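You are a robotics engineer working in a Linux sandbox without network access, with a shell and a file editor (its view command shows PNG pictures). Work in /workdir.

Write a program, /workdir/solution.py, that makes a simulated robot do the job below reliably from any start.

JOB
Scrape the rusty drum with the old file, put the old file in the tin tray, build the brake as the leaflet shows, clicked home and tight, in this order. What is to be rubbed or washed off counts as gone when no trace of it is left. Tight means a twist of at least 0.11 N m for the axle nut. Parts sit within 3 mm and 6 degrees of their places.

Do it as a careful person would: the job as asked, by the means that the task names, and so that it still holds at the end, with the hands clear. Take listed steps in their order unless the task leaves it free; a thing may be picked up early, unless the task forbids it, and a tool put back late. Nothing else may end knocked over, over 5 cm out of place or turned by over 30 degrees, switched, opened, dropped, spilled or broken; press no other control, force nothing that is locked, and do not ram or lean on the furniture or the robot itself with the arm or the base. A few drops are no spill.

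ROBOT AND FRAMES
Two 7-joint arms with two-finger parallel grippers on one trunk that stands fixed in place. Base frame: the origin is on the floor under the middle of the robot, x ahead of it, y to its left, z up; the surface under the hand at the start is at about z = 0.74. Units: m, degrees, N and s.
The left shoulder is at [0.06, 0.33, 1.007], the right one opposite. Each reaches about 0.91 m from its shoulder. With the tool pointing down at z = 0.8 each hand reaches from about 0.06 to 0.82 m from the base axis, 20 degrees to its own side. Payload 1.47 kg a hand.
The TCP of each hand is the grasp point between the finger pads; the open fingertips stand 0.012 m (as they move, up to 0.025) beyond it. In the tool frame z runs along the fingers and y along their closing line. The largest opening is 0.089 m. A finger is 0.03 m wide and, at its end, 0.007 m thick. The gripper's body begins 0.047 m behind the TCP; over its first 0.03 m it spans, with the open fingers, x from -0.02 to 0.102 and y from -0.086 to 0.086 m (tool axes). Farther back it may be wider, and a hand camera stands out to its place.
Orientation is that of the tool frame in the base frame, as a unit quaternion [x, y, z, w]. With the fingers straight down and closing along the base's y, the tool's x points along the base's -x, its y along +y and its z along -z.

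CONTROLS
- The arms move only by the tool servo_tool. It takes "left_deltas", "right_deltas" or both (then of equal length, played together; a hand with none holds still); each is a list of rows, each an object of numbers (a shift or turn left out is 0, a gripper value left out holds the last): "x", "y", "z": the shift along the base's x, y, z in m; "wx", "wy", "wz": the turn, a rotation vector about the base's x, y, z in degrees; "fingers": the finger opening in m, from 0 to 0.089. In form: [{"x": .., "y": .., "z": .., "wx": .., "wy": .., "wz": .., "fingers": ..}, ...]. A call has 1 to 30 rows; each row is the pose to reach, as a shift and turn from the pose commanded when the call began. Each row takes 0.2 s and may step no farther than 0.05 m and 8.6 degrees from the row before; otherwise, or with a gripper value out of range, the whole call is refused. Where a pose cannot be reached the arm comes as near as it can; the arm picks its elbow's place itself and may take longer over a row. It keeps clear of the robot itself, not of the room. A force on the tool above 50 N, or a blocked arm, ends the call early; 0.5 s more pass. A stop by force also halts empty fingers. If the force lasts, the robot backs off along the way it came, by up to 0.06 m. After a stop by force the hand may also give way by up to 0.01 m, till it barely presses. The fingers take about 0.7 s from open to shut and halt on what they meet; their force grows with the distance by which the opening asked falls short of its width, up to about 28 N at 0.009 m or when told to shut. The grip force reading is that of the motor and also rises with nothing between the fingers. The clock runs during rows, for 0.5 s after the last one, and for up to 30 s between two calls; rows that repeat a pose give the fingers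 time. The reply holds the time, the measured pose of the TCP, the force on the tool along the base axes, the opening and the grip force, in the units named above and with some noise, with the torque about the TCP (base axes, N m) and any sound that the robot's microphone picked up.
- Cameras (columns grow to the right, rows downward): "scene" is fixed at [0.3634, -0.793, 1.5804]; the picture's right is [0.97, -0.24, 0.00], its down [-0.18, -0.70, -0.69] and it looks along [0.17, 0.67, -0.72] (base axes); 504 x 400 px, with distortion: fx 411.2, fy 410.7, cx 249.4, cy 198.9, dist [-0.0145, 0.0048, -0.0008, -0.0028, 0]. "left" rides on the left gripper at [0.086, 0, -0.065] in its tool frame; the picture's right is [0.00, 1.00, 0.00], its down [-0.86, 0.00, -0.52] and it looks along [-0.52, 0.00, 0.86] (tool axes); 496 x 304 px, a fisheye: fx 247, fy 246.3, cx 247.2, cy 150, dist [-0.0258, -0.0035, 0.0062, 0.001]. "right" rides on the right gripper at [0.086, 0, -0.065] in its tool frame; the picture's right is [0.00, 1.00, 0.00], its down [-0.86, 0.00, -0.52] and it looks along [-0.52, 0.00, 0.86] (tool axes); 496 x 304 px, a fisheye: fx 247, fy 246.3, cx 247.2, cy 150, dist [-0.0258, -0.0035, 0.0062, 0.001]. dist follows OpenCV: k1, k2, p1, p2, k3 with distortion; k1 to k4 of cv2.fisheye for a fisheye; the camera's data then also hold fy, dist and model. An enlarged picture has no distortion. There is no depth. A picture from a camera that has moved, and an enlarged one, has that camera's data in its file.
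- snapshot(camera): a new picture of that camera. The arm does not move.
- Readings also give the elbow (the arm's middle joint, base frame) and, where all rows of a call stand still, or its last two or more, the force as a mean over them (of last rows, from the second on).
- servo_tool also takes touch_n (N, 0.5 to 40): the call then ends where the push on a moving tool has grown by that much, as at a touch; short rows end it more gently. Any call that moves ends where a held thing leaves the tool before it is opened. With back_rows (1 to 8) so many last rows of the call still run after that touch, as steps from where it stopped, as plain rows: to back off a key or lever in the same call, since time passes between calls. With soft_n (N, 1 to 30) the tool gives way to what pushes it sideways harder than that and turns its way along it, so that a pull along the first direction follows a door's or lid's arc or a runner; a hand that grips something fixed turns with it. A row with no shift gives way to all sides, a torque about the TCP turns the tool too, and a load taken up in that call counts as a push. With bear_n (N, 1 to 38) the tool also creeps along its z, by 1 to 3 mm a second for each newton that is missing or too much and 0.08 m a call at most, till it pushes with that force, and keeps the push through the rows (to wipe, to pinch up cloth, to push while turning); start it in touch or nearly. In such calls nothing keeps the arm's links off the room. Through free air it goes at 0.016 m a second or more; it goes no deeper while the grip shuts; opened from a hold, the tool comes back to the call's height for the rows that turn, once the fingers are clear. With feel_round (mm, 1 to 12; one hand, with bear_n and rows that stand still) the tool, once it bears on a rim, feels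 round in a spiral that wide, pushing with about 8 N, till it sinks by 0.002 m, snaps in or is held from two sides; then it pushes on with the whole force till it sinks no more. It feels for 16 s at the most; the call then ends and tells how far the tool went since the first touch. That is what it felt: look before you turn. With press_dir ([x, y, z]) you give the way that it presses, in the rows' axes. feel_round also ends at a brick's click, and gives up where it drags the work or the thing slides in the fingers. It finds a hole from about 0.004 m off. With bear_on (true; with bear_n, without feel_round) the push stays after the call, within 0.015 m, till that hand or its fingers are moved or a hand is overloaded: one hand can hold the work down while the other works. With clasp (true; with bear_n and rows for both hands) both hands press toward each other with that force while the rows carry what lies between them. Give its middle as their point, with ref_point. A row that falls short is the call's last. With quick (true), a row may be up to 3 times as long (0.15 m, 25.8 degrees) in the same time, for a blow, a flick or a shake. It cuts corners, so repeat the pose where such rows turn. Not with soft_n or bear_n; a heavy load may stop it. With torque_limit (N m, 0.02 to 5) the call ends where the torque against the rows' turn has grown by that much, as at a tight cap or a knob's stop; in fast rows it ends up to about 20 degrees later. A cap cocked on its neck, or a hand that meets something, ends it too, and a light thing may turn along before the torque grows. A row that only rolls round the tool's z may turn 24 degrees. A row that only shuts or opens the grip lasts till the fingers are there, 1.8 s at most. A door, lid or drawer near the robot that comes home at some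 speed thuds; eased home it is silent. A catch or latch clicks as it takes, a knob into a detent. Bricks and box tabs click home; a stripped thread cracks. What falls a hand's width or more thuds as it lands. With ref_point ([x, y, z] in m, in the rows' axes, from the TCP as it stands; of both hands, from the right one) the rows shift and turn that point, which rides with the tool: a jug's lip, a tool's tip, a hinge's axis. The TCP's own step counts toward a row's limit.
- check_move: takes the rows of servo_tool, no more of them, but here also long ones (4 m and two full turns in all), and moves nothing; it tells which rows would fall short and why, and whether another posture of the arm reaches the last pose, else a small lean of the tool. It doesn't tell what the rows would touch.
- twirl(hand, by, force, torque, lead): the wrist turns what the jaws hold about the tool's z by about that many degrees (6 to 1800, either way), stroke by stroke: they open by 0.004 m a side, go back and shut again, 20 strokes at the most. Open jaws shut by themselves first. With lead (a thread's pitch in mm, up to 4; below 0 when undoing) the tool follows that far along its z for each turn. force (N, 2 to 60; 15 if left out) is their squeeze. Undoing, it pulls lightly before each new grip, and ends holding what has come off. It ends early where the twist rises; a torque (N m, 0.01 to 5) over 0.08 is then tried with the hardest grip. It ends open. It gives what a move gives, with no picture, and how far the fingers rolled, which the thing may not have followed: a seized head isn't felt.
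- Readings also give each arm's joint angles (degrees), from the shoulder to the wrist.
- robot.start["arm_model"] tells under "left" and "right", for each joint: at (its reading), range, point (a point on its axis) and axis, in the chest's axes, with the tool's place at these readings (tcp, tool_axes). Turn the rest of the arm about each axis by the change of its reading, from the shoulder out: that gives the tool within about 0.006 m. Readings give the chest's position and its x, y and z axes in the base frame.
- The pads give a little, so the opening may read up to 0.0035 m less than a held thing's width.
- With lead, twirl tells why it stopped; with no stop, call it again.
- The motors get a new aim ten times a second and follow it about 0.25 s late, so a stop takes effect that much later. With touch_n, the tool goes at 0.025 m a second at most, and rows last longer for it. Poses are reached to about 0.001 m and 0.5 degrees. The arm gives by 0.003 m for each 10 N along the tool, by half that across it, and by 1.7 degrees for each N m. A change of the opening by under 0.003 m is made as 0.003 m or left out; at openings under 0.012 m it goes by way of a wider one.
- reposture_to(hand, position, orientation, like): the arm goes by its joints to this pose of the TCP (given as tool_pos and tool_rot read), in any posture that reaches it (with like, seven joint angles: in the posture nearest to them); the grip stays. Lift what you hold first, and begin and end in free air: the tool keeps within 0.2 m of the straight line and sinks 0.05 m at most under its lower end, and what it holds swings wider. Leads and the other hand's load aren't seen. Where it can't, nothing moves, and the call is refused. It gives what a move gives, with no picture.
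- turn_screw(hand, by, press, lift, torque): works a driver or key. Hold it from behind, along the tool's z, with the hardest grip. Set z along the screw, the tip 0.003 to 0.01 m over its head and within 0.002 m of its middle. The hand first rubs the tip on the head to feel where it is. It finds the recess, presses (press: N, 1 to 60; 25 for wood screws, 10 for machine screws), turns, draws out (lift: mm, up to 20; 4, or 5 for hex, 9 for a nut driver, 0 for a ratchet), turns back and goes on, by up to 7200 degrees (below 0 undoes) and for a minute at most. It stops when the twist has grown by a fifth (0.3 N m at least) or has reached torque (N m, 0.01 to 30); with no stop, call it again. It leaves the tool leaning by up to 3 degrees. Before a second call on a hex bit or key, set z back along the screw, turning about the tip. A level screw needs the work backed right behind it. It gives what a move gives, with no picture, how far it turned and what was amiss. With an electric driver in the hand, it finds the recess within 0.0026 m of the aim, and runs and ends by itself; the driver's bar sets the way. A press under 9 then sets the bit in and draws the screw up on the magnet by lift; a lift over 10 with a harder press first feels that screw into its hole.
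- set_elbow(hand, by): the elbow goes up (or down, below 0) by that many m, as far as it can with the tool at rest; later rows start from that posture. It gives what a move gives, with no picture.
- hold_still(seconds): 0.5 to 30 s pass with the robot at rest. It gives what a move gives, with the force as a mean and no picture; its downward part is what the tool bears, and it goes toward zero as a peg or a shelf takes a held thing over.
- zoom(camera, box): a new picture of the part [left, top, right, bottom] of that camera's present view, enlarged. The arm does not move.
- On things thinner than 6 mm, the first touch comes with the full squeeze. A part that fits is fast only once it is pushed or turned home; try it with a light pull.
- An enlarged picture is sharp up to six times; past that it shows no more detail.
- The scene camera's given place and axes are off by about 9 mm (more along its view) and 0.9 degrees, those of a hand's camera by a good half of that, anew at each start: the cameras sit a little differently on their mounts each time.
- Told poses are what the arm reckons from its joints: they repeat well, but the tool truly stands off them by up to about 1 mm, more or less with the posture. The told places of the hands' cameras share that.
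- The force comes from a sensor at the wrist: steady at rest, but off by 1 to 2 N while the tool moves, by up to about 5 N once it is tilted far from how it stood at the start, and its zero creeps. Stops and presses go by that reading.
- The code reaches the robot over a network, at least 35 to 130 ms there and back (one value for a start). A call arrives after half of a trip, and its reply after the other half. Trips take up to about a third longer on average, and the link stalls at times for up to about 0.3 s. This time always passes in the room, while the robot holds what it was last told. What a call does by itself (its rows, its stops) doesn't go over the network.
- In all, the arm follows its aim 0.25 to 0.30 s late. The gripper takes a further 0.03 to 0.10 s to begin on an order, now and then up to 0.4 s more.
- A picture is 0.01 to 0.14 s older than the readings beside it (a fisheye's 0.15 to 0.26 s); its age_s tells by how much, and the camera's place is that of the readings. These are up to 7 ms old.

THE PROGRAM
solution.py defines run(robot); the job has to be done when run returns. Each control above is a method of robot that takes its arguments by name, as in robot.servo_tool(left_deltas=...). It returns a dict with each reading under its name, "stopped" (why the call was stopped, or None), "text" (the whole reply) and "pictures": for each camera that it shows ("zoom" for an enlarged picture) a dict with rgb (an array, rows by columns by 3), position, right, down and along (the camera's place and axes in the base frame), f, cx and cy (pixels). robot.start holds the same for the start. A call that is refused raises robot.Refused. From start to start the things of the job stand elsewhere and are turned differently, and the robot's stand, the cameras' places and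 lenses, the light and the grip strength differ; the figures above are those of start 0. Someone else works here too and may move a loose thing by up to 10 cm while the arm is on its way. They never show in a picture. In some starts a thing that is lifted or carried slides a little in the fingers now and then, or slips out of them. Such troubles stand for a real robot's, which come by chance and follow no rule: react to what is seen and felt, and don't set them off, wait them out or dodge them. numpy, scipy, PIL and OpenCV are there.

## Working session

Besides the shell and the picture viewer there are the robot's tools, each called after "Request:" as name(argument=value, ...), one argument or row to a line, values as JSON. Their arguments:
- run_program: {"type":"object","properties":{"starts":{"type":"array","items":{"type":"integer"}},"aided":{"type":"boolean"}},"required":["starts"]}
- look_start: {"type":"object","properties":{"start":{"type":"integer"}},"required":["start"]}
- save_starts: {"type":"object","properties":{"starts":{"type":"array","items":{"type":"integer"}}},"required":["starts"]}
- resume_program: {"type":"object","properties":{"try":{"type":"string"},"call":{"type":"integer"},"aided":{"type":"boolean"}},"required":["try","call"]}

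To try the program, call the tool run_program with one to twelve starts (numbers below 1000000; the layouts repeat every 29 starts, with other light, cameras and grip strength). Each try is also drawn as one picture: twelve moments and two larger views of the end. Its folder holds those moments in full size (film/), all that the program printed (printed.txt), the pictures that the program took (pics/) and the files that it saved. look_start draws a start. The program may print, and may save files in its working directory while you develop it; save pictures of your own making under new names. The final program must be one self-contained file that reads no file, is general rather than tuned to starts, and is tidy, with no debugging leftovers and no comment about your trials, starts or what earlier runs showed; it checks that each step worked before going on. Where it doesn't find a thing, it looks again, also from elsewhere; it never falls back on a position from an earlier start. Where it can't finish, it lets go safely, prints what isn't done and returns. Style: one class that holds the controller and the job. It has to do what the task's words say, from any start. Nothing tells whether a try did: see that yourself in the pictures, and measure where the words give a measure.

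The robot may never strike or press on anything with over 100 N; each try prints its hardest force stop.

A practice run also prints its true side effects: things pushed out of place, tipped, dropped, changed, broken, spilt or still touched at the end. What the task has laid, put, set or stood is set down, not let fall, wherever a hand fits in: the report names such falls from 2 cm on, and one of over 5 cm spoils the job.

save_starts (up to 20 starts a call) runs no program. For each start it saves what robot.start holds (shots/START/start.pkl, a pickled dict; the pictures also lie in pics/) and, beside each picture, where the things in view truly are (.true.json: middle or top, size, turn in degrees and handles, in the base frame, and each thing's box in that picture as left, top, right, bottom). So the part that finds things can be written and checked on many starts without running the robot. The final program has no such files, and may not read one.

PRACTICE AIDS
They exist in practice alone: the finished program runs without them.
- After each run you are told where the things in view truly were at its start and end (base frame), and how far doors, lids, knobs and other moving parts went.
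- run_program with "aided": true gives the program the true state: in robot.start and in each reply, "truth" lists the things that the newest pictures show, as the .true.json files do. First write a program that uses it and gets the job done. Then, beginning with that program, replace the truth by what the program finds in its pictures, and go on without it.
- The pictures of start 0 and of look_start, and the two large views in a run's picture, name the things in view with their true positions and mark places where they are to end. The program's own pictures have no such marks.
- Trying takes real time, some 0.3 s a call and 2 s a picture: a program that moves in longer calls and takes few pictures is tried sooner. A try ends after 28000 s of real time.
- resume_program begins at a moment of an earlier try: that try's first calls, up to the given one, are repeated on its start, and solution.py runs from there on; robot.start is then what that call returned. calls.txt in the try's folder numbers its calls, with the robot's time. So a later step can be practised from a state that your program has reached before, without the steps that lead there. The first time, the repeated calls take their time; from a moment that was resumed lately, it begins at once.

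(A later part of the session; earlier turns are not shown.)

```bash
cd /workdir; cat src/55_survey.py src/58_grasping.py src/60_handling.py
```

```text
    # ------------------------------------------------------------ finding things

    def all(self, kind):
        return [thing for thing in self.things if thing["kind"] == kind]

    def forget(self, thing):
        self.things = [other for other in self.things if other is not thing]

    def missing(self):
        return [kind for kind, (count, _) in STOCK.items() for _ in range(count - len(self.all(kind)))]

    def on_bench(self, x, y, height=0):
        """Pose at this place on the table, in the axes of the plate."""
        return self.plate @ shift(x, y, height - 60)

    def find_plate(self):
        """Finds the backing plate, and by it how the cameras truly sit and how the two arms agree."""
        shape, starts = self.shapes["plate"], [pinhole(self.lens[hand], self.tool(hand)) for hand in self.arm]
        places = grid(spaced(-200, 200, 4), spaced(-250, 250, 4), (-20, 0, 20))
        self.plate = search(shape, [shift(600, 0, self.table + 60)], places, starts, 6, 1)[0]
        self.things = [dict(kind="plate", pose=self.plate, fixed=True)]
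        sheet = locate(self.shapes["leaflet"], self.on_bench(270, -30), starts, (100, 190), 18)[0]
        self.things.append(dict(kind="leaflet", pose=sheet))
        seen = {}
        for hand in self.arm:
            for count in (4, 6):
                views = self.views(self.plate[:3, 3] + 20 * Z, 115, count, hand=hand)
                self.mount[hand], seen[hand], borne = hand_eye(shape, self.plate, views, MOUNT)
                if borne > 0.7:
                    break
            else:
                raise Trouble("the backing plate was not found")
        self.bias["right"] = (seen["left"] - seen["right"])[:3, 3]
        self.aim["right"] = self.tool("right")
        self.plate = frame(Z, seen["left"][:3, 0] + seen["right"][:3, 0], seen["left"][:3, 3])
        self.table = sheet[2, 3] = self.plate[2, 3] - 60
        self.things[0]["pose"] = self.plate
        self.things.append(dict(kind="block", pose=self.on_bench(-196, -59), fixed=True))

    def spot(self, kind, pose, views, spans, swing):
        """The pose and support of a big thing near this pose; the drum's turn is told by its studs."""
        if not views:
            return pose, 0
        pose, borne = locate(self.shapes[kind], pose, views, spans, swing)
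        if kind != "drum":
            return pose, borne
        turned = [pose @ turn(yaw * Z) for yaw in np.arange(-45, 45, 1.5)]
        pose = search(self.shapes["studs"], turned, np.zeros((1, 3)), views, 1.5, 1)[0]
        pose, shares = fit(self.shapes[kind], pose, views, STANDING)
        return pose, shares.mean()

    def find_big(self, views):
        """Finds the board, the leaflet, the drum and the tray, near their last places if they have any."""
        spot = self.on_bench(50, -320)
        for kind, poses, spans, swing in (("board", [self.on_bench(-20, 385)], (12, 12), 2),
                                          ("leaflet", [self.on_bench(270, -30)], (100, 190), 18),
                                          ("drum", [spot @ OPEN_UP, spot], (190, 210), 0),
                                          ("tray", [self.on_bench(-160, -320) @ turn(90 * Z)], (130, 170), 45)):
            known = self.all(kind)
            if any(thing.get("fixed") for thing in known):
                continue
            for places, span, spin in ([thing["pose"] for thing in known], (16, 16), min(swing, 3)), (poses, spans, swing):
                pose, borne = max((self.spot(kind, pose, self.facing(views, dict(kind=kind, pose=pose), 0.3)[:6], span, spin)
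                                   for pose in places), key=lambda found: found[1], default=(None, 0))
                if borne > 0.52 or kind == "board" and places:
                    self.things = [thing for thing in self.things if thing["kind"] != kind]
                    self.things.append(dict(kind=kind, pose=pose, fixed=kind == "board"))
                    break
        self.board = self.all("board")[0]["pose"]

    def facing(self, views, thing, share):
        """Those views that show at least this share of a thing, nearest first."""
        skin = self.shapes[thing["kind"]]["skin"]
        points = apply(thing["pose"], skin[::len(skin) // 60 + 1])
        return sorted((view for view in views if in_sight(view, points).mean() > share),
                      key=lambda view: norm(view["pose"][:3, 3] - points.mean(0)))

    def examine(self, thing, span=8):
        """Looks closely at a thing that is thought to lie at about its pose; tells whether it is there."""
        centre, radius = self.ball(thing)
        views = self.screened(self.views(centre, max(42, radius + 14)), thing)
        if len(views) < 2:
            return False
        pose, borne = recognise(thing["kind"], self.shapes[thing["kind"]], centre, views, span, thing["pose"])
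        skin = apply(pose, self.shapes[thing["kind"]]["skin"])
        if borne < 0.62 or skin[:, 2].min() < self.ground(skin).min() - 2.5 \
                or len(self.facing(views, dict(thing, pose=pose), 0.25)) < 2:
            return False
        thing["pose"] = pose
        return True

    def examine_big(self, kind, radius, swing):
        """Makes sure of where the drum or the tray stands."""
        (thing,) = self.all(kind)
        views = self.screened(self.views(self.ball(thing)[0], radius, 2, 30, "right"), thing)
        pose, borne = self.spot(kind, thing["pose"], views, (30, 30), swing)
        if borne < 0.45:
            raise Surprise("the " + kind + " is not where it was")
        thing["pose"] = pose
        return thing

    def find_parts(self, views, skipped):
        """Guesses from colours where the missing things lie, and makes sure of each from close by."""
        axes = [np.arange(low, high, CELL) for low, high in BENCH.T]
        spots, size = apply(self.plate, grid(*axes, [0])), tuple(map(len, axes))
        on_plate, points = norm((spots - self.plate[:3, 3])[:, :2]) < 97, self.obstacles(*self.all("board"), *self.all("block"))
        deck, fields = self.plate[2, 3] + 48 * any(drum.get("fixed") for drum in self.all("drum")), {}
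        spots[:, 2] = np.where(on_plate, deck, self.ground(spots)) + 5
        for where, level in ((~on_plate, 0), (on_plate, deck + 2)):
            for look, values in colour_map(spots[where], views, points[points[:, 2] > level]).items():
                fields.setdefault(look, np.zeros(size, np.float32)).ravel()[where] = values

        def cells(thing):
            return (apply(inv(self.plate) @ thing["pose"], self.shapes[thing["kind"]]["skin"])[:, :2] - BENCH[0])[:, ::-1] / CELL

        free = np.ones(size, np.float32)
        for thing in skipped:
            cv2.fillConvexPoly(free, cv2.convexHull(cells(thing).astype(np.int32)), 0)
        for kind in self.missing():
            shape, untried = self.shapes[kind], free.copy()
            for _ in range(4):
                score, cell, pose = best_footprint(kind, shape, fields[STOCK[kind][1]] * untried)
                if score < 0.25:
                    break
                thing = dict(kind=kind, pose=placed(pose, spots[cell]) @ shift(-shape["middle"]))
                thing["pose"] = lifted(thing["pose"], spots[cell, 2] - 5 - self.span(thing)[0])
                untried *= 1 - stamp(cells(thing), size, 2)
                if self.examine(thing) and all(norm(self.ball(thing)[0] - self.ball(other)[0]) > 8 for other in self.things):
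                    self.things.append(thing)
                    free *= 1 - stamp(cells(thing), size, 2)
                    break

    def survey(self):
        """Looks over the bench, forgets what is no longer in its place and finds what is missing."""
        for aside in ((0, 0), (-40, -90), (40, 90)):
            views = [view for tile in TILES for view in self.views(self.on_bench(*np.add(tile, aside))[:3, 3], 250, 2, 30)]
            self.find_big(views)
            for thing in [thing for thing in self.things if thing["kind"] in STOCK and not thing.get("fixed")
                          and not any(thing is load for load in self.load.values())]:
                near = self.facing(self.screened(views, thing), thing, 0.7)[:3]
                pose, shares = fit(self.shapes[thing["kind"]], thing["pose"], near, (0.5, 0.5, 0.5, 1, 1, 1))
                if near and shares.mean() < 0.55:
                    self.forget(thing)
            unlikely = self.all("tray") + [drum for drum in self.all("drum") if not drum.get("fixed")]
            self.find_parts(views, self.all("leaflet") + unlikely * (not any(aside)))
            if not self.missing() and self.all("drum") and self.all("tray"):
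                return
        raise Trouble("not found: " + ", ".join(self.missing() + [kind for kind in ("drum", "tray") if not self.all(kind)]))

    # ------------------------------------------------------------ choosing grasps

    def options(self, hand, kind, pose, points, spare):
        """For a part at this pose: each grasp's least cost, and a function that works a grasp out."""
        arm, grasps = self.arm[hand], self.grasps(kind)
        tools = (pose @ grasps["spins"])[None] @ grasps["tool"][:, None]
        points = points[norm(points - pose[:3, 3]) < 330]
        wide = opened(grasps["width"], spare)
        boxes = hand_boxes(wide)
        corners = corners_of(boxes).T + (fingertip(grasps["width"]) - fingertip(wide)) * Z[:, None]
        tips = (tools[..., :3, :3] @ corners[:, :8] + tools[..., :3, 3:]).swapaxes(-1, -2)
        gaps = np.minimum((tips[..., 2] - self.ground(tips)).min(-1),
                          (tools[..., 2, :3] @ corners).min(-1) + tools[..., 2, 3] - self.table)
        costs = np.where((gaps > 0.3) & (angle(tools[..., :3, 2], -Z) < 66),
                         strain(arm, tools) + np.maximum(1.3 - gaps, 0), np.inf)

        @cache
        def work_out(index):
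            best = np.inf, None
            for spin in np.argsort(costs[index]):
                tool, cost = tools[index, spin], costs[index, spin]
                if cost >= best[0]:
                    break
                room = self.room(tool, boxes, points, 4, 3)
                cost += 0.12 * max(4 - room, 0) ** 2
                if room > 0.8 and cost < best[0] and np.isfinite(strain(arm, lifted(tool, 25))) \
                        and all(self.room(lifted(tool, h), boxes, points, 1) > 0.8 for h in (0.6, 8, 20, 40)) \
                        and posture(arm, tool) is not None:
                    best = cost, tool
            return best

        return costs.min(1), work_out

    def cheapest(self, kind, *ends, patience=600):
        """The grasp that suits all these options best: cost, grip and a tool pose for each."""
        own = self.grasps(kind)["cost"]
        least, best = own + sum(bound for bound, _ in ends), (np.inf, None, None)
        for index in np.argsort(least)[:patience]:
            if least[index] >= best[0] - 0.05:
                break
            cost, tools = own[index], []
            for _, work_out in ends:
                if cost < best[0]:
                    more, tool = work_out(index)
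                    cost, tools = cost + more, tools + [tool]
            if cost < best[0]:
                best = cost, self.grasps(kind)["tool"][index], tools
        return best

    # ------------------------------------------------------------ handling parts
    # A grip is the tool's pose in a thing's axes; a load's "held" is its pose in the tool's axes.

    def span(self, thing):
        """Lowest and highest level of a thing."""
        heights = apply(thing["pose"], self.shapes[thing["kind"]]["skin"])[:, 2]
        return heights.min(), heights.max()

    def holds(self, hand):
        grasps = self.grasps(self.load[hand]["kind"])
        return grasps["least"] - 5.5 < self.width(hand) < grasps["width"] + 2.5

    def check_hold(self, hand):
        if not self.holds(hand):
            raise Surprise("the " + self.load[hand]["kind"] + " is not held")

    def reach(self, hand, tool):
        """Goes the last bit to a grasp, minding touches, and backs off if the fingers meet something early."""
        start = self.tool(hand)
        self.move(hand, tool, touch_n=4)
        if norm((self.tool(hand) - tool)[:3, 3]) > 3.5:
            self.move(hand, start)
            raise Surprise("the fingers met something")

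    def close_on(self, hand, thing, grip, tool):
        """Shuts the fingers on a thing that was planned to be taken with this grip and tool pose."""
        self.fingers(hand, 0)
        thing["held"] = shift(apply(inv(self.tool(hand)), tool[:3, 3]) * [1, 0, 1]) @ inv(grip)
        self.load[hand] = thing

    def let_go(self, hand, spare=5):
        thing, self.load[hand] = self.load[hand], None
        thing["pose"] = self.tool(hand) @ thing["held"]
        self.fingers(hand, opened(self.grasps(thing["kind"])["width"], spare))

    def pick(self, hand, thing, grip, tool):
        """Takes a thing with this grip; a last look from just above corrects the tool pose."""
        width = self.grasps(thing["kind"])["width"]
        height = max(18, self.span(thing)[1] + 8 - apply(tool, corners_of(hand_boxes(width)[:1]))[:, 2].min())
        self.park(OTHER[hand])
        self.fingers(hand, opened(width))
        self.travel(hand, lifted(tool, height))
        pose, borne = self.glance(hand, thing, (2, 2, 0.3, 0.01, 0.01, 2))
        if borne is not None and borne < 0.5:
            self.forget(thing)
            raise Surprise("the " + thing["kind"] + " is not where it was")
        tool, thing["pose"] = placed(tool, apply(pose @ inv(thing["pose"]), tool[:3, 3])), pose
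        self.align(hand, lifted(tool, height))
        self.reach(hand, tool)
        self.close_on(hand, thing, grip, tool)
        self.rise(hand, 30)
        self.check_hold(hand)

    def check_load(self, hand):
        """Looks how the load truly sits between the fingers; it may have slid or swung."""
        thing = self.load[hand]
        for span, swing, limits in (3, 0, (1.5, 0.4, 1, 0.5, 4, 0.5)), (12, 20, (8, 0.4, 8, 0.5, 15, 0.5)):
            self.check_hold(hand)
            thing["pose"] = self.tool(hand) @ thing["held"]
            pose, borne = self.glance(hand, thing, limits, self.tool(hand), span, swing)
            if borne is None:
                return
            if borne > 0.5:
                thing["held"] = inv(self.tool(hand)) @ pose
                return

    def set_down(self, hand, release, rest):
        """Lets the load go at this pose, or where it first touches, and looks how it came to rest."""
        thing = self.load[hand]
        self.travel(hand, lifted(release @ inv(thing["held"]), 25))
        self.check_load(hand)
        self.move(hand, lifted(release @ inv(thing["held"]), 8))
        self.move(hand, lifted(release @ inv(thing["held"]), -4), touch_n=2)
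        self.let_go(hand, 9)
        self.rise(hand, 45)
        thing.update(pose=rest, doubtful=False)
        if not self.examine(thing, 12):
            self.forget(thing)
            raise Surprise("the " + thing["kind"] + " did not stay where it was put")

    def stages(self, thing, *hands):
        """Ways to set a part down within reach of these hands: cost, pose at which it is let go, pose in which it comes to rest."""
        tilt, kind = angle(thing["pose"][:3, 2], Z), thing["kind"]
        ways = [(0, 0, 0)]
        if kind == "spring":
            ways = [(12, max(tilt, 90), max(tilt, 90))]
        elif tilt > 45 and kind not in LONG:
            ways = [(0, 0, 0), (0.6, 20, 0), (0.6, -20, 0), (7, 90, 90), (7.5, 105, 90), (12, tilt, tilt)]
            ways += [(1.5, 40, 0), (1.5, -40, 0)] * (kind in ("bearing", "retainer", "nut"))
        spots = self.plate[:3, 3] + grid(np.arange(-230, 151, 10), np.arange(-60, 481, 10), [0])
        spots[:, 2] = self.ground(spots)
        spots = spots[norm((spots - self.plate[:3, 3])[:, :2]) > 150]
        shoulders, others = [self.arm[hand]["shoulder"] for hand in hands], KDTree(self.obstacles(thing)[::2, :2])
        awkward = np.max([((norm((spots - shoulder)[:, :2]) - 510) / 90) ** 2 for shoulder in shoulders], 0)
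        inward = heading(shoulders[0] - spots.mean(0))
        for cost, release, rest in ways:
            for yaw in range(0, 360, 45) if kind in LONG else (0, 60, -60):
                poses = [turn((inward + yaw) * Z) @ turn(a * Y) for a in (release, rest)]
                skins = [apply(pose, self.shapes[kind]["skin"]) for pose in poses]
                bases = [np.r_[skin[:, :2].mean(0), skin[:, 2].min()] for skin in skins]
                footprint = np.unique(np.round((skins[1] - bases[1])[:, :2] / 8), axis=0) * 8
                free = others.query(spots[:, None, :2] + footprint, distance_upper_bound=60)[0].min(1).clip(1, 60)
                rating = np.where(free > 11, awkward + 60 / free, np.inf)
                if np.isfinite(rating.min()):
                    yield (cost + 0.3 * rating.min(),
                           *(shift(spots[rating.argmin()] - base) @ pose for base, pose in zip(bases, poses)))

    def put_aside(self, hand):
        """Sets the load down on a free spot."""
        thing = self.load[hand]
        grasps, points = self.grasps(thing["kind"]), self.obstacles(thing)
        ways = [(cost, release @ spin, rest) for cost, release, rest in self.stages(thing, hand) for spin in grasps["spins"]]
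        paths = [[lifted(release @ inv(thing["held"]), height) for height in (3, 30)] for _, release, _ in ways]
        best = self.choose("set the " + thing["kind"] + " down", hand, paths, np.array([way[0] for way in ways]),
                           hand_boxes(opened(grasps["width"])), points)
        self.set_down(hand, *ways[best][1:])

    def put_finger(self, thing, point, lean, way=np.zeros(3)):
        """Sets shut fingertips on a point of a thing, so that they can go on along the way.

        Gives the hand, the force that it felt in free air and the height from which it came.
        """
        points, options = self.obstacles(thing), []
        for hand, arm in self.arm.items():
            outward, angles = heading(point - arm["shoulder"]), grid(np.arange(-lean, lean + 1, 7), np.arange(-150, 151, 15))
            tools = np.array([placed(turn(tilt * compass(outward - 90)) @ downward(outward + yaw), point)
                              @ shift(0, 0, -fingertip(0)) for tilt, yaw in angles])
            paths = [[lifted(tool, 30), tool, shift(way) @ tool] for tool in tools]
            options += [(cost, hand, tools[i]) for cost, i in islice(self.easiest(
                hand, paths, np.abs(angles[:, 0]) / 4 + 10 * np.abs(tools[:, 2, 0]), hand_boxes(0), points), 1)]
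        if not options:
            raise Trouble("the " + thing["kind"] + " cannot be reached")
        _, hand, tool = min(options, key=lambda option: option[0])
        height = max(10, (points[norm((points - point)[:, :2]) < 12, 2] - point[2]).max(initial=0) + 5)
        self.park(OTHER[hand])
        self.fingers(hand, 0)
        self.travel(hand, lifted(tool, height))
        self.align(hand, lifted(tool, height))
        free = self.force(hand)
        self.move(hand, lifted(tool, -3), touch_n=3)
        return hand, free, height

    def slide(self, thing):
        """Draws a part that cannot be grasped to where it has more room and is easier to reach."""
        skin, (centre, _) = apply(thing["pose"], self.shapes[thing["kind"]]["skin"]), self.ball(thing)
        point = skin[np.argmax(skin[:, 2] - norm((skin - centre)[:, :2]) / 3)]
        points = self.obstacles(thing)
        others = KDTree(points[points[:, 2] < point[2] + 60, :2])

        def rating(way):
            gaps = [others.query(skin[::3, :2] + k * way[:2])[0].min() for k in np.linspace(0, 1, 12)]
            stretch = min(abs(norm((centre + way - arm["shoulder"])[:2]) - 490) for arm in self.arm.values())
            inside = apply(inv(self.plate), centre + way)[0] > BENCH[0, 0] + 50
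            return (stretch / 130) ** 2 + 60 / (gaps[-1] + 1) + 30 * (min(gaps) < min(gaps[0] - 1, 4)) + 90 * (not inside)

        way = min((length * compass(bearing) for length, bearing in grid((25, 50, 80), np.arange(0, 360, 15))), key=rating)
        hand, free, _ = self.put_finger(thing, point, 49, way)
        self.press(hand, 4, 0.8)
        self.follow({hand: between(self.aim[hand], shift(way) @ self.aim[hand], 4)}, bear_n=4, press_dir=[0, 0, -1])
        self.unload(hand, free)
        self.rise(hand, 45)
        thing["pose"] = shift(way) @ thing["pose"]
        if not self.examine(thing, 14):
            self.forget(thing)
            raise Surprise("the " + thing["kind"] + " is not where it was drawn")

    def meeting(self, grips):
        """Where in the air a part is best passed between hands that hold it with these grips."""
        left, right = grips["left"][:3, 2], grips["right"][:3, 2]
        across = unit(right - left) if norm(right - left) > 0.1 else grips["left"][:3, 0]
        own = inv(frame(across, left + right + 0.01 * grips["left"][:3, 0]))
        poses = np.array([shift(x, y, self.table + 230) @ turn(yaw * Z) @ turn(tilt * Y) @ frame(Y, -Z) @ own
                          for x, y, yaw, tilt in grid(self.plate[0, 3] + [-170, -130], (-60, 0, 60), (-40, -20, 0, 20, 40),
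                                                      np.arange(-180, 180, 20))])
        cost = sum(strain(self.arm[hand], poses @ grip) for hand, grip in grips.items())
        for i in np.argsort(cost)[:12]:
            if np.isfinite(cost[i]) and all(posture(self.arm[hand], drawn_back(poses[i] @ grip, back)) is not None
                                            for hand, grip in grips.items() for back in (0, 130)):
                return cost[i], poses[i]
        return np.inf, None

    def ranked(self, kind, end, count=60):
        """The best grasps under these options, as (cost, grip, tool pose)."""
        grasps, (bound, work_out), found = self.grasps(kind), end, []
        for index in np.argsort(grasps["cost"] + bound)[:min(6 * count, np.isfinite(bound).sum())]:
            cost, tool = work_out(index)
            if tool is not None:
                found.append((cost + grasps["cost"][index], grasps["tool"][index], tool))
        return sorted(found, key=lambda option: option[0])[:count]

    def passing(self, kind, giver, gives, takes):
        """The cheapest pair of ranked grasps that lets the giver pass a part to the other hand, and where."""
        wide, best = opened(self.grasps(kind)["width"]), (np.inf, None, None, None)
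        for give, take in sorted(((g, t) for g in gives for t in takes), key=lambda pair: pair[0][0] + pair[1][0]):
            cost = give[0] + take[0]
            if cost + 2.5 > best[0]:
                break
            if all(hands_apart(drawn_back(give[1], one), wide, drawn_back(take[1], other), wide) > 4
                   for one, other in ((0, 0), (0, 20), (20, 0), (0, 50), (50, 0))):
                more, pose = self.meeting({giver: give[1], OTHER[giver]: take[1]})
                if cost + more < best[0]:
                    best = cost + more, give, take, pose
        return best

    def hand_over(self, giver, grip, pose):
        """Passes the giver's load, held at this pose, to the other hand, which takes it with this grip."""
        taker, thing, tool = OTHER[giver], self.load[giver], pose @ grip
        wide = opened(self.grasps(thing["kind"])["width"])
        self.travel(giver, pose @ inv(thing["held"]))
        self.check_load(giver)
        self.align(giver, pose @ inv(thing["held"]))
        self.fingers(taker, wide)
        self.travel(taker, drawn_back(tool, 130))
        self.check_hold(giver)
        self.align(taker, drawn_back(tool, 40))
        self.reach(taker, tool)
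        self.load[giver] = None
        self.close_on(taker, thing, grip, tool)
        self.fingers(giver, wide)
        self.follow({giver: between(self.aim[giver], drawn_back(self.aim[giver], 110), 20)})
        self.park(giver)
        self.check_hold(taker)

    def plans(self, thing, goal):
        """Ways to get a part to its goal: cost, the first hand, its grip and tool pose, and what comes then."""
        kind, points, best = thing["kind"], self.obstacles(thing), np.inf
        takes = {hand: self.options(hand, kind, thing["pose"], points, 9) for hand in self.arm}
        puts = {hand: self.options(hand, kind, goal, points, 5) for hand in self.arm}
        for bound, _ in puts.values():
            bound[~self.grasps(kind)["final"]] = np.inf
        hands = [hand for hand in self.arm if np.isfinite(takes[hand][0]).any()]
        last = min(self.arm, key=lambda hand: puts[hand][0].min() + 2 * (hand not in hands))
        for hand in hands if not thing.get("doubtful") else ():
            cost, grip, tools = self.cheapest(kind, takes[hand], puts[hand])
            if grip is not None:
                best = min(best, cost)
                yield cost, hand, grip, tools[0], dict(place=tools[1] @ inv(grip))
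        for extra, release, rest, hand in sorted(((*stage, hand) for hand in hands for stage in self.stages(thing, hand, last)),
                                                 key=lambda stage: stage[0]):
            if extra + 3.5 > best:
                break
            cost, grip, tools = self.cheapest(kind, takes[hand], self.options(hand, kind, release, points, 5))
            if grip is not None and 0.3 * cost + extra + 3 < best:
                after = min(self.cheapest(kind, self.options(then, kind, rest, points, 9), puts[then])[0] for then in self.arm)
                best = min(best, cost := 0.3 * cost + extra + 1.5 + min(after, 25))
                yield cost, hand, grip, tools[0], dict(release=tools[1] @ inv(grip), rest=rest)
        for hand in hands if best > 9 else ():
            cost, give, take, pose = self.passing(kind, hand, self.ranked(kind, takes[hand]), self.ranked(kind, puts[OTHER[hand]]))
            if pose is not None:
                yield cost + 2, hand, *give[1:], dict(meeting=pose, grip=take[1], place=take[2] @ inv(take[1]))

    def fetch(self, kind, goal):
        """Gets a loose part into a hand with a grip that suits the goal; gives the hand and the part's pose there."""
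        for _ in range(7):
            loose = [thing for thing in self.all(kind) if not thing.get("fixed")]
            astray = [thing for thing in loose if norm((self.ball(thing)[0] - goal[:3, 3])[:2]) < 170
                      and self.span(thing)[1] > self.plate[2, 3]]
            plans = [(thing, *plan) for thing in astray or loose for plan in self.plans(thing, goal)]
            if not plans:
                if not self.examine(thing := (astray or loose)[0], 12):
                    self.forget(thing)
                    raise Surprise("the " + kind + " is not where it was")
                if not any(self.plans(thing, goal)):
                    self.slide(thing)
                continue
            thing, _, hand, grip, tool, then = min(plans, key=lambda plan: plan[1])
            self.pick(hand, thing, grip, tool)
            if "release" in then:
                self.set_down(hand, **then)
                continue
            if "meeting" in then:
                self.hand_over(hand, then["grip"], then["meeting"])
                hand = OTHER[hand]
            return hand, then["place"]
        raise Trouble("the " + kind + " could not be taken the right way")
```

```bash
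cd /workdir; cat src/30_vision.py
```

```text
# ---------------------------------------------------------------- pictures
# A view is a dict: "rgb", "pose" (of the camera: x right, y down, z along), "f" and "c" (pixels).

FREE, LEVEL, STANDING = (3, 3, 3, 10, 10, 10), (3, 3, 3, 1e-3, 1e-3, 10), (3, 3, 1e-3, 1e-3, 1e-3, 10)
CELL = 2
MOUNT_SPREAD = np.array([4, 4, 6, 0.6, 0.6, 0.6, 20, 20, 10, 0.2, 0.2, 10])


def project(view, points):
    q = (points - view["pose"][:3, 3]) @ view["pose"][:3, :3]
    return q[..., :2] / np.maximum(q[..., 2:], 1) * view["f"] + view["c"]


def sample(image, pixels):
    """Bilinear look-up at any array of pixel places; zero outside the image."""
    flat = np.asarray(pixels, np.float32).reshape(-1, 2)
    padded = np.zeros((-(-len(flat) // 2048) * 2048, 2), np.float32)
    padded[:len(flat)] = flat
    values = cv2.remap(image, padded.reshape(-1, 2048, 2), None, cv2.INTER_LINEAR)
    return values.reshape(len(padded), -1)[:len(flat)].reshape(*np.shape(pixels)[:-1], -1)


def traced(view, edges):
    """Pixel places and pixel normals of edge samples."""
    pixels = project(view, edges[..., :3])
    tangent = unit(project(view, edges[..., :3] + 0.1 * edges[..., 3:]) - pixels)
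    return pixels, tangent[..., ::-1] * [1, -1]


def carried(pose, edges):
    return np.hstack([apply(pose, edges[:, :3]), edges[:, 3:] @ pose[:3, :3].T])


def nearest_edges(view, edges, reach):
    """For each edge sample the best picture edge within reach pixels: place, normal, weight."""
    if "root" not in view:
        view["root"] = np.sqrt(view["rgb"].astype(np.float32) + 4)
    pixels, normal = traced(view, edges)
    across = np.arange(-np.ceil(reach) - 1.5, np.ceil(reach) + 1.6, 0.5)
    spots = pixels[:, None] + normal[:, None] * across[:, None]
    aside = normal[:, None, ::-1] * [1.5, -1.5]
    profile = sum(sample(view["root"], spots + k * aside) for k in (-1, 0, 1)) / 3
    slope, across = norm(profile[:, 4:] - profile[:, :-4]), across[3:-3]
    before, here, after = slope[:, :-2], slope[:, 1:-1], slope[:, 2:]
    peaks = (here >= before) * (here >= after) * here
    best = np.arange(len(edges)), np.argmax(np.sqrt(peaks) * np.exp(-0.6 * (across / reach) ** 2), 1)
    bend = np.minimum(before[best] - 2 * here[best] + after[best], -1e-6)
    offset = across[best[1]] + 0.25 * np.clip((before[best] - after[best]) / bend, -1, 1)
    within = ((pixels > reach + 4) & (pixels < np.array(view["rgb"].shape[1::-1]) - reach - 4)).all(1)
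    return pixels + normal * offset[:, None], normal, within * np.clip(peaks[best] / 0.8, 0, 1)


def settle(model, guess, spread, reaches):
    """Least-squares fit of numbers to picture edges.

    model(numbers) gives (view, edges) pairs; spread tells how far from zero each number may be.
    """
    numbers, spread = np.array(guess, float), np.array(spread, float)
    for reach in reaches:
        pairs = model(numbers)
        scale = [view["f"] / norm(edges[:, :3].mean(0) - view["pose"][:3, 3]) for view, edges in pairs]
        spans = [max(1.5, reach * s) for s in scale]
        found = [nearest_edges(view, edges, span) for (view, edges), span in zip(pairs, spans)]

        def misses(pairs):
            return np.concatenate([((project(view, edges[:, :3]) - pixels) * normal).sum(1)
                                   for (view, edges), (pixels, normal, _) in zip(pairs, found)])

        miss = misses(pairs)
        slopes = np.stack([(misses(model(numbers + 1e-3 * e)) - miss) / 1e-3 for e in np.eye(len(numbers))], 1)
        trust = np.concatenate([weight for _, _, weight in found])
        width = 0.35 * np.repeat(spans, [len(edges) for _, edges in pairs])
        step = np.zeros(len(numbers))
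        for _ in range(5):
            weighted = slopes.T * (trust / (1 + ((miss + slopes @ step) / width) ** 2) ** 2 / width ** 2 / 8)
            step = -np.linalg.solve(weighted @ slopes + np.diag(spread ** -2),
                                    weighted @ miss + numbers / spread ** 2)
        numbers += step
    return numbers


def in_sight(view, points):
    """Which points lie in the picture, clear of the fingers and of what screens them."""
    eye, pixels = view["pose"][:3, 3], project(view, points)
    seen = ((pixels > 3) & (pixels < np.array(view["rgb"].shape[1::-1]) - 4)).all(1)
    own = apply(inv(view["tool"]), eye)
    along = (view["fingers"] - own) / (apply(inv(view["tool"]), points[seen]) - own + 1e-9)[:, None, None]
    seen[seen] = ~(along.min(2).max(-1) < np.minimum(along.max(2).min(-1), 1)).any(1)
    for shape, pose in view.get("screens", []):
        if seen.any():
            seen[seen] = ~hidden(shape, apply(inv(pose), points[seen]), apply(inv(pose), eye))
    return seen


def showing(shape, pose, view):
    """The shape's edge samples (in its own axes) that the view can show."""
    edges = outline(shape, apply(inv(pose), view["pose"][:3, 3]))
    return edges[in_sight(view, apply(pose, edges[:, :3]))]


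def support(view, edges):
    """For each edge sample, from 0 to 1, how well the view bears it out."""
    near = max(0.8, 0.3 * view["f"] / norm(edges[:, :3].mean(0) - view["pose"][:3, 3]))
    pixels, _, weight = nearest_edges(view, edges, 2 * near)
    return weight * np.exp(-0.5 * (norm(pixels - project(view, edges[:, :3])) / near) ** 2)


def fit(shape, pose, views, spread=FREE, play=0.6, reaches=((1.6, 1.0), (0.6, 0.35, 0.2))):
    """The pose near the given one at which the shape's edges lie on those of the views, and their support.

    Each view may be off sideways by about play.
    """
    def model(numbers):
        own = nudged(pose, numbers)
        return [(view, carried(shift(view["pose"][:3, :2] @ off) @ own, edges))
                for view, off, edges in zip(views, numbers[6:].reshape(-1, 2), shown) if len(edges) > 5]

    numbers, aside = np.zeros(6), grid(*[np.linspace(-4, 4, 13) * play] * 2)
    for view in views:
        axes = view["pose"][:3, :2]
        numbers = np.r_[numbers, (search(shape, [pose], aside @ axes.T, [view], 0.8, 1)[0] - pose)[:3, 3] @ axes]
    for group in reaches:
        shown = [showing(shape, nudged(pose, numbers), view) for view in views]
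        if not model(numbers):
            return pose, np.zeros(1)
        numbers = settle(model, numbers, np.r_[spread, [play] * 2 * len(views)], group)
    return nudged(pose, numbers), np.concatenate([support(*pair) for pair in model(numbers)])


def edge_field(view, depth, slack):
    """How well an edge of each of eight directions is borne out within slack mm: a small view with that as picture."""
    scale = min(1, 2.2 * depth / (slack * view["f"]))
    key = "field", round(np.log(scale) * 4)
    if key not in view:
        root = cv2.resize(np.sqrt(view["rgb"].astype(np.float32) + 4), None, None, scale, scale, cv2.INTER_AREA)
        root = cv2.GaussianBlur(root, (0, 0), 0.7)
        dx, dy = cv2.Sobel(root, -1, 1, 0) / 8, cv2.Sobel(root, -1, 0, 1) / 8
        slopes = np.stack([norm(dx * c + dy * s) for c, s, _ in compass(np.arange(8) * 22.5)], -1)
        clear = np.maximum(slopes - np.roll(slopes, 4, -1), 0).astype(np.float32)
        clear = cv2.dilate(clear / (clear + 0.22), np.ones((3, 3)))
        field = cv2.GaussianBlur(clear, (0, 0), 0.8) - 0.5 * cv2.GaussianBlur(clear, (0, 0), 7) - 0.22
        view[key] = dict(view, rgb=np.pad(field, ((1, 1), (1, 1), (0, 0)), constant_values=-0.1),
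                         f=view["f"] * scale, c=(view["c"] + 0.5) * scale + 0.5)
    return view[key]


def search(shape, poses, shifts, views, slack, count, shown=None):
    """The poses, each with its best shift, whose edges agree best with the views."""
    found = []
    for pose in poses:
        total = np.zeros(len(shifts))
        for view in views:
            edges = carried(pose, outline(shape, apply(inv(pose), view["pose"][:3, 3])) if shown is None else shown)
            small = edge_field(view, norm((pose - view["pose"])[:3, 3]), slack)
            way = np.round(heading(traced(small, edges)[1]) / 22.5).astype(int) % 8
            rows, cols, _ = small["rgb"].shape
            for first in range(0, len(shifts), 128):
                some = slice(first, first + 128)
                col, row = np.moveaxis(project(small, edges[:, :3] + shifts[some, None]) + 0.5, -1, 0).astype(int)
                total[some] += small["rgb"][np.clip(row, 0, rows - 1), np.clip(col, 0, cols - 1), way].sum(1)
        found.append((total.max(), shift(shifts[total.argmax()]) @ pose))
    return [pose for _, pose in sorted(found, key=lambda option: -option[0])[:count]]


def pinhole(lens, tool):
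    """A hand's fisheye picture as a view."""
    inner = np.array([[lens["f"], 0, lens["cx"]], [0, lens["fy"], lens["cy"]], [0, 0, 1]])
    outer = np.array([[260.0, 0, 400], [0, 260, 220], [0, 0, 1]])
    maps = cv2.fisheye.initUndistortRectifyMap(inner, np.array(lens["dist"], float), np.eye(3), outer, (800, 440), cv2.CV_32FC1)
    return dict(rgb=cv2.remap(lens["rgb"], *maps, cv2.INTER_LINEAR), pose=tool @ MOUNT, f=outer[0, 0], c=outer[:2, 2],
                tool=tool, fingers=hand_boxes(WIDE)[:8])


def hand_eye(shape, pose, views, mount):
    """The camera's true mount, the shape's pose and its support, from one hand's views of it from several sides."""
    marks = shape["edges"][::4, :3]

    def posed(numbers):
        return [dict(view, pose=view["tool"] @ nudged(mount, numbers)) for view in views], nudged(pose, numbers[6:])

    def misses(numbers):
        looks, own = posed(numbers)
        off = [apply(inv(view["pose"]) @ own, marks) - points for view, points in zip(looks, seen)]
        return np.r_[np.ravel(off), numbers / MOUNT_SPREAD]

    def model(numbers):
        looks, own = posed(numbers)
        return [(view, carried(own, edges)) for view, edges in zip(looks, shown)]

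    numbers = np.zeros(12)
    for span in (30, 12, 6):
        (looks, own), seen = posed(numbers), []
        for view in looks:
            steps = np.linspace(-span, span, 25)
            near = search(shape, [own], grid(steps, steps, 0.6 * steps[::4]), [view], 1 + span / 8, 1)[0]
            near = search(shape, [near @ turn(a * Z) for a in steps], grid(*[(-1, 0, 1)] * 3), [view], 1.5, 1)[0]
            seen.append(apply(inv(view["pose"]) @ fit(shape, near, [view], (5, 5, 5, 1, 1, 2), 0.01)[0], marks))
        numbers = least_squares(misses, numbers, loss="soft_l1", f_scale=0.3).x
    looks, own = posed(numbers)
    shown = [showing(shape, own, view) for view in looks]
    numbers = settle(model, numbers, MOUNT_SPREAD, (1.0, 0.7, 0.5, 0.35))
    return nudged(mount, numbers), nudged(pose, numbers[6:]), np.mean([support(*pair).mean() for pair in model(numbers)])


def attitudes(kind):
    """A coarse set of the ways in which a thing can lie, and how far apart they are in slope, roll and yaw."""
    if kind in ("cylinder", "spring", "shoe", "file"):
        yaws, steps, slopes, rolls = dict(
            cylinder=(180, (25, 36, 18), (0, 25, -25), range(0, 360, 36)),
            spring=(180, (8, 60, 6), (0, 8, -8), (0, 90, 180, 270)),
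            shoe=(360, (8, 14, 8), (0, 8, -8), (0, 14, -14, 90, -90)),
            file=(360, (45, 4, 4), (0, 45, 90, 135), (0, 4, -4)))[kind]
        angles = grid(np.arange(0, yaws, steps[2]), slopes, rolls)
    else:
        steps, tilts = (20, 20, 50), range(0, 181 if kind in ("cap", "nut") else 91, 18)
        angles = [(yaw, 0, tilt) for tilt in tilts
                  for yaw in np.linspace(0, 360, 1 + int(19 * np.sin(np.radians(tilt))), endpoint=False)]
    return [turn(yaw * Z) @ turn(slope * X) @ turn(roll * Y) @ turn(spin * Z) for yaw, slope, roll in angles
            for spin in ((0, 30) if kind == "nut" else (0,))], np.array(steps)


def sharpen(shape, poses, steps, views, slack):
    """The best of some coarse poses, made exact, and its support; steps tells how far off their turn may be."""
    middle, free = shape["middle"], np.any(steps[:2])
    for share in (0.4, 0.15):
        slack = max(0.8, 0.6 * slack)
        spins, near = np.unique(grid(*[(-share, 0, share)] * 3) * steps, axis=0), np.arange(-2, 3) * slack
        poses = [search(shape, [pose @ turn(spin, middle) for spin in spins], grid(near, near, near if free else [0]),
                        views, slack, 1)[0] for pose in poses]
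    pose, shares = max((fit(shape, pose, views, FREE if free else STANDING) for pose in poses),
                       key=lambda found: (found[1] - 0.4).sum())
    if free and abs(pose[2, 2]) > 0.8:
        level = frame(pose[2, 2] * Z, pose[:3, 0], apply(pose, middle)) @ shift(-middle)
        level, borne = fit(shape, level, views, LEVEL)
        if borne.mean() > shares.mean() - 0.07:
            return level, borne.mean()
    return pose, shares.mean()


def recognise(kind, shape, centre, views, span=8, like=None):
    """The pose and support of a thing whose middle is within span of the centre, and whose turn is like this."""
    poses, steps = attitudes(kind)
    if like is not None and kind in ("shoe", "file"):
        along = int(kind == "shoe")
        poses = [pose for pose in poses if angle(pose[:3, along], like[:3, along]) < (17 if along else 9)]
    slack = np.clip(shape["radius"] / 11, 1.3, 4)
    reach = spaced(-span, span, 1.3 * slack)
    poses = [found for side in (-1, 0, 1) for found in search(
        shape, [placed(pose, centre) @ shift(-shape["middle"]) for pose in poses if round(0.7 * pose[2, 2]) == side],
        grid(reach, reach, reach[1:-1]), views, slack, 3 - abs(side))]
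    return sharpen(shape, poses, steps, views, slack)


def locate(shape, pose, views, spans, swing):
    """The pose and support of a big thing that stands level, within these spans (x, y) and swing of this pose."""
    slack = np.clip(max(spans) / 15, 2, 6)
    yaws, places = np.unique(spaced(-swing, swing, 0.6 * slack)), grid(*(spaced(-s, s, slack) for s in spans), [0])
    return sharpen(shape, search(shape, [pose @ turn(yaw * Z) for yaw in yaws], places, views, slack, 3),
                   np.array([0, 0, 0.7 * slack * bool(swing)]), views, slack)


def tints(view):
    """Redness, yellowness and brightness of each pixel (as logarithms) against its wide surroundings."""
    if "tints" not in view:
        red, green, blue = np.moveaxis(np.log(cv2.GaussianBlur(view["rgb"].astype(np.float32), (0, 0), 0.8) + 6), -1, 0)
        tint = np.dstack([red - green, (red + green) / 2 - blue, green])
        usual = median_filter(cv2.resize(tint, (62, 62), interpolation=cv2.INTER_AREA), (17, 17, 1), mode="reflect")
        view["tints"] = tint - cv2.resize(usual, tint.shape[1::-1])
    return view["tints"]


def ramp(values, low, high):
    return np.clip((values - low) / (high - low), 0, 1)


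def stamp(pixels, size, radius):
    """A mask of this size with a dot at each of the pixel places."""
    mask = np.zeros(np.add(size, 2), np.uint8)
    col, row = np.clip(np.round(pixels) + 1, 0, np.add(size[::-1], 1)).astype(int).T
    mask[row, col] = 1
    return cv2.dilate(mask[1:-1, 1:-1], cv2.getStructuringElement(cv2.MORPH_ELLIPSE, (2 * radius + 1,) * 2))


def colour_map(spots, views, screens):
    """How much each spot looks, from all sides, like something odd, green, red, dark or grey."""
    total, count = 0, 0
    for view in views:
        pixels, (red, yellow, bright) = project(view, spots), np.moveaxis(tints(view), -1, 0)
        looks = np.dstack([ramp(norm(np.dstack([red / 0.06, yellow / 0.12, np.minimum(bright, 0) / 0.45])), 0.7, 1.7),
                           ramp(-red, 0.2, 0.4), ramp(red, 0.1, 0.3), ramp(-bright, 0.35, 0.8), ramp(-yellow, 0.1, 0.25)])
        covered = sample(stamp(project(view, screens), red.shape, 5), pixels)
        seen = in_sight(view, spots)[:, None] & (covered == 0)
        total, count = total + seen * np.hstack([sample(looks[..., :4], pixels), sample(looks[..., 4], pixels)]), count + seen
    return dict(zip(("odd", "green", "red", "dark", "grey"), (total / (count + 0.3)).T))


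def best_footprint(kind, shape, field):
    """Where on a map with cells of CELL mm the thing's footprint fits best: score, cell and turn."""
    poses = [pose for pose in attitudes(kind)[0] if abs(pose[2, 1]) < 0.01 and pose[2, 2] > -0.4
             and (pose[2, 2] > 0.9999) != (kind == "cylinder")]
    half, best = int(shape["radius"] / CELL) + 8, (-np.inf, None, None)
    for pose in poses:
        cells = apply(pose, shape["skin"] - shape["middle"])[:, 1::-1] / CELL + half
        inner = cv2.erode(stamp(cells, (2 * half + 1,) * 2, 1), np.ones((2, 2)))
        outer = stamp(cells, inner.shape, 5) - stamp(cells, inner.shape, 2)
        score = cv2.filter2D(field, -1, inner / inner.sum() - 0.7 * outer / outer.sum(), borderType=cv2.BORDER_CONSTANT)
        if score.max() > best[0]:
            best = score.max(), score.argmax(), pose
    return best


def rust_left(shape, pose, views):
    """The headings, from the drum's middle, at which its floor is redder than bare iron from all sides."""
    axis = np.arange(-88, 89.0)
    offsets = grid(axis, axis, [0])
    spots, excess = apply(pose, 41.5 * Z) + offsets, np.full(len(offsets), np.inf)
    for view in views:
        colour = np.log(sample(cv2.GaussianBlur(view["rgb"].astype(np.float32), (0, 0), 2), project(view, spots)) + 2)
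        redness = colour[:, 0] - colour[:, 2]
        seen = (np.abs(norm(offsets) - 58) < 28) & in_sight(dict(view, screens=[(shape, pose)]), spots + Z)
        if seen.any():
            excess[seen] = np.minimum(excess[seen], redness[seen] - np.percentile(redness[seen], 30))
    red = (np.isfinite(excess) & (excess > 0.065)).astype(np.uint8).reshape(len(axis), -1)
    return heading(offsets[cv2.erode(red, np.ones((5, 5))).ravel() > 0])
```

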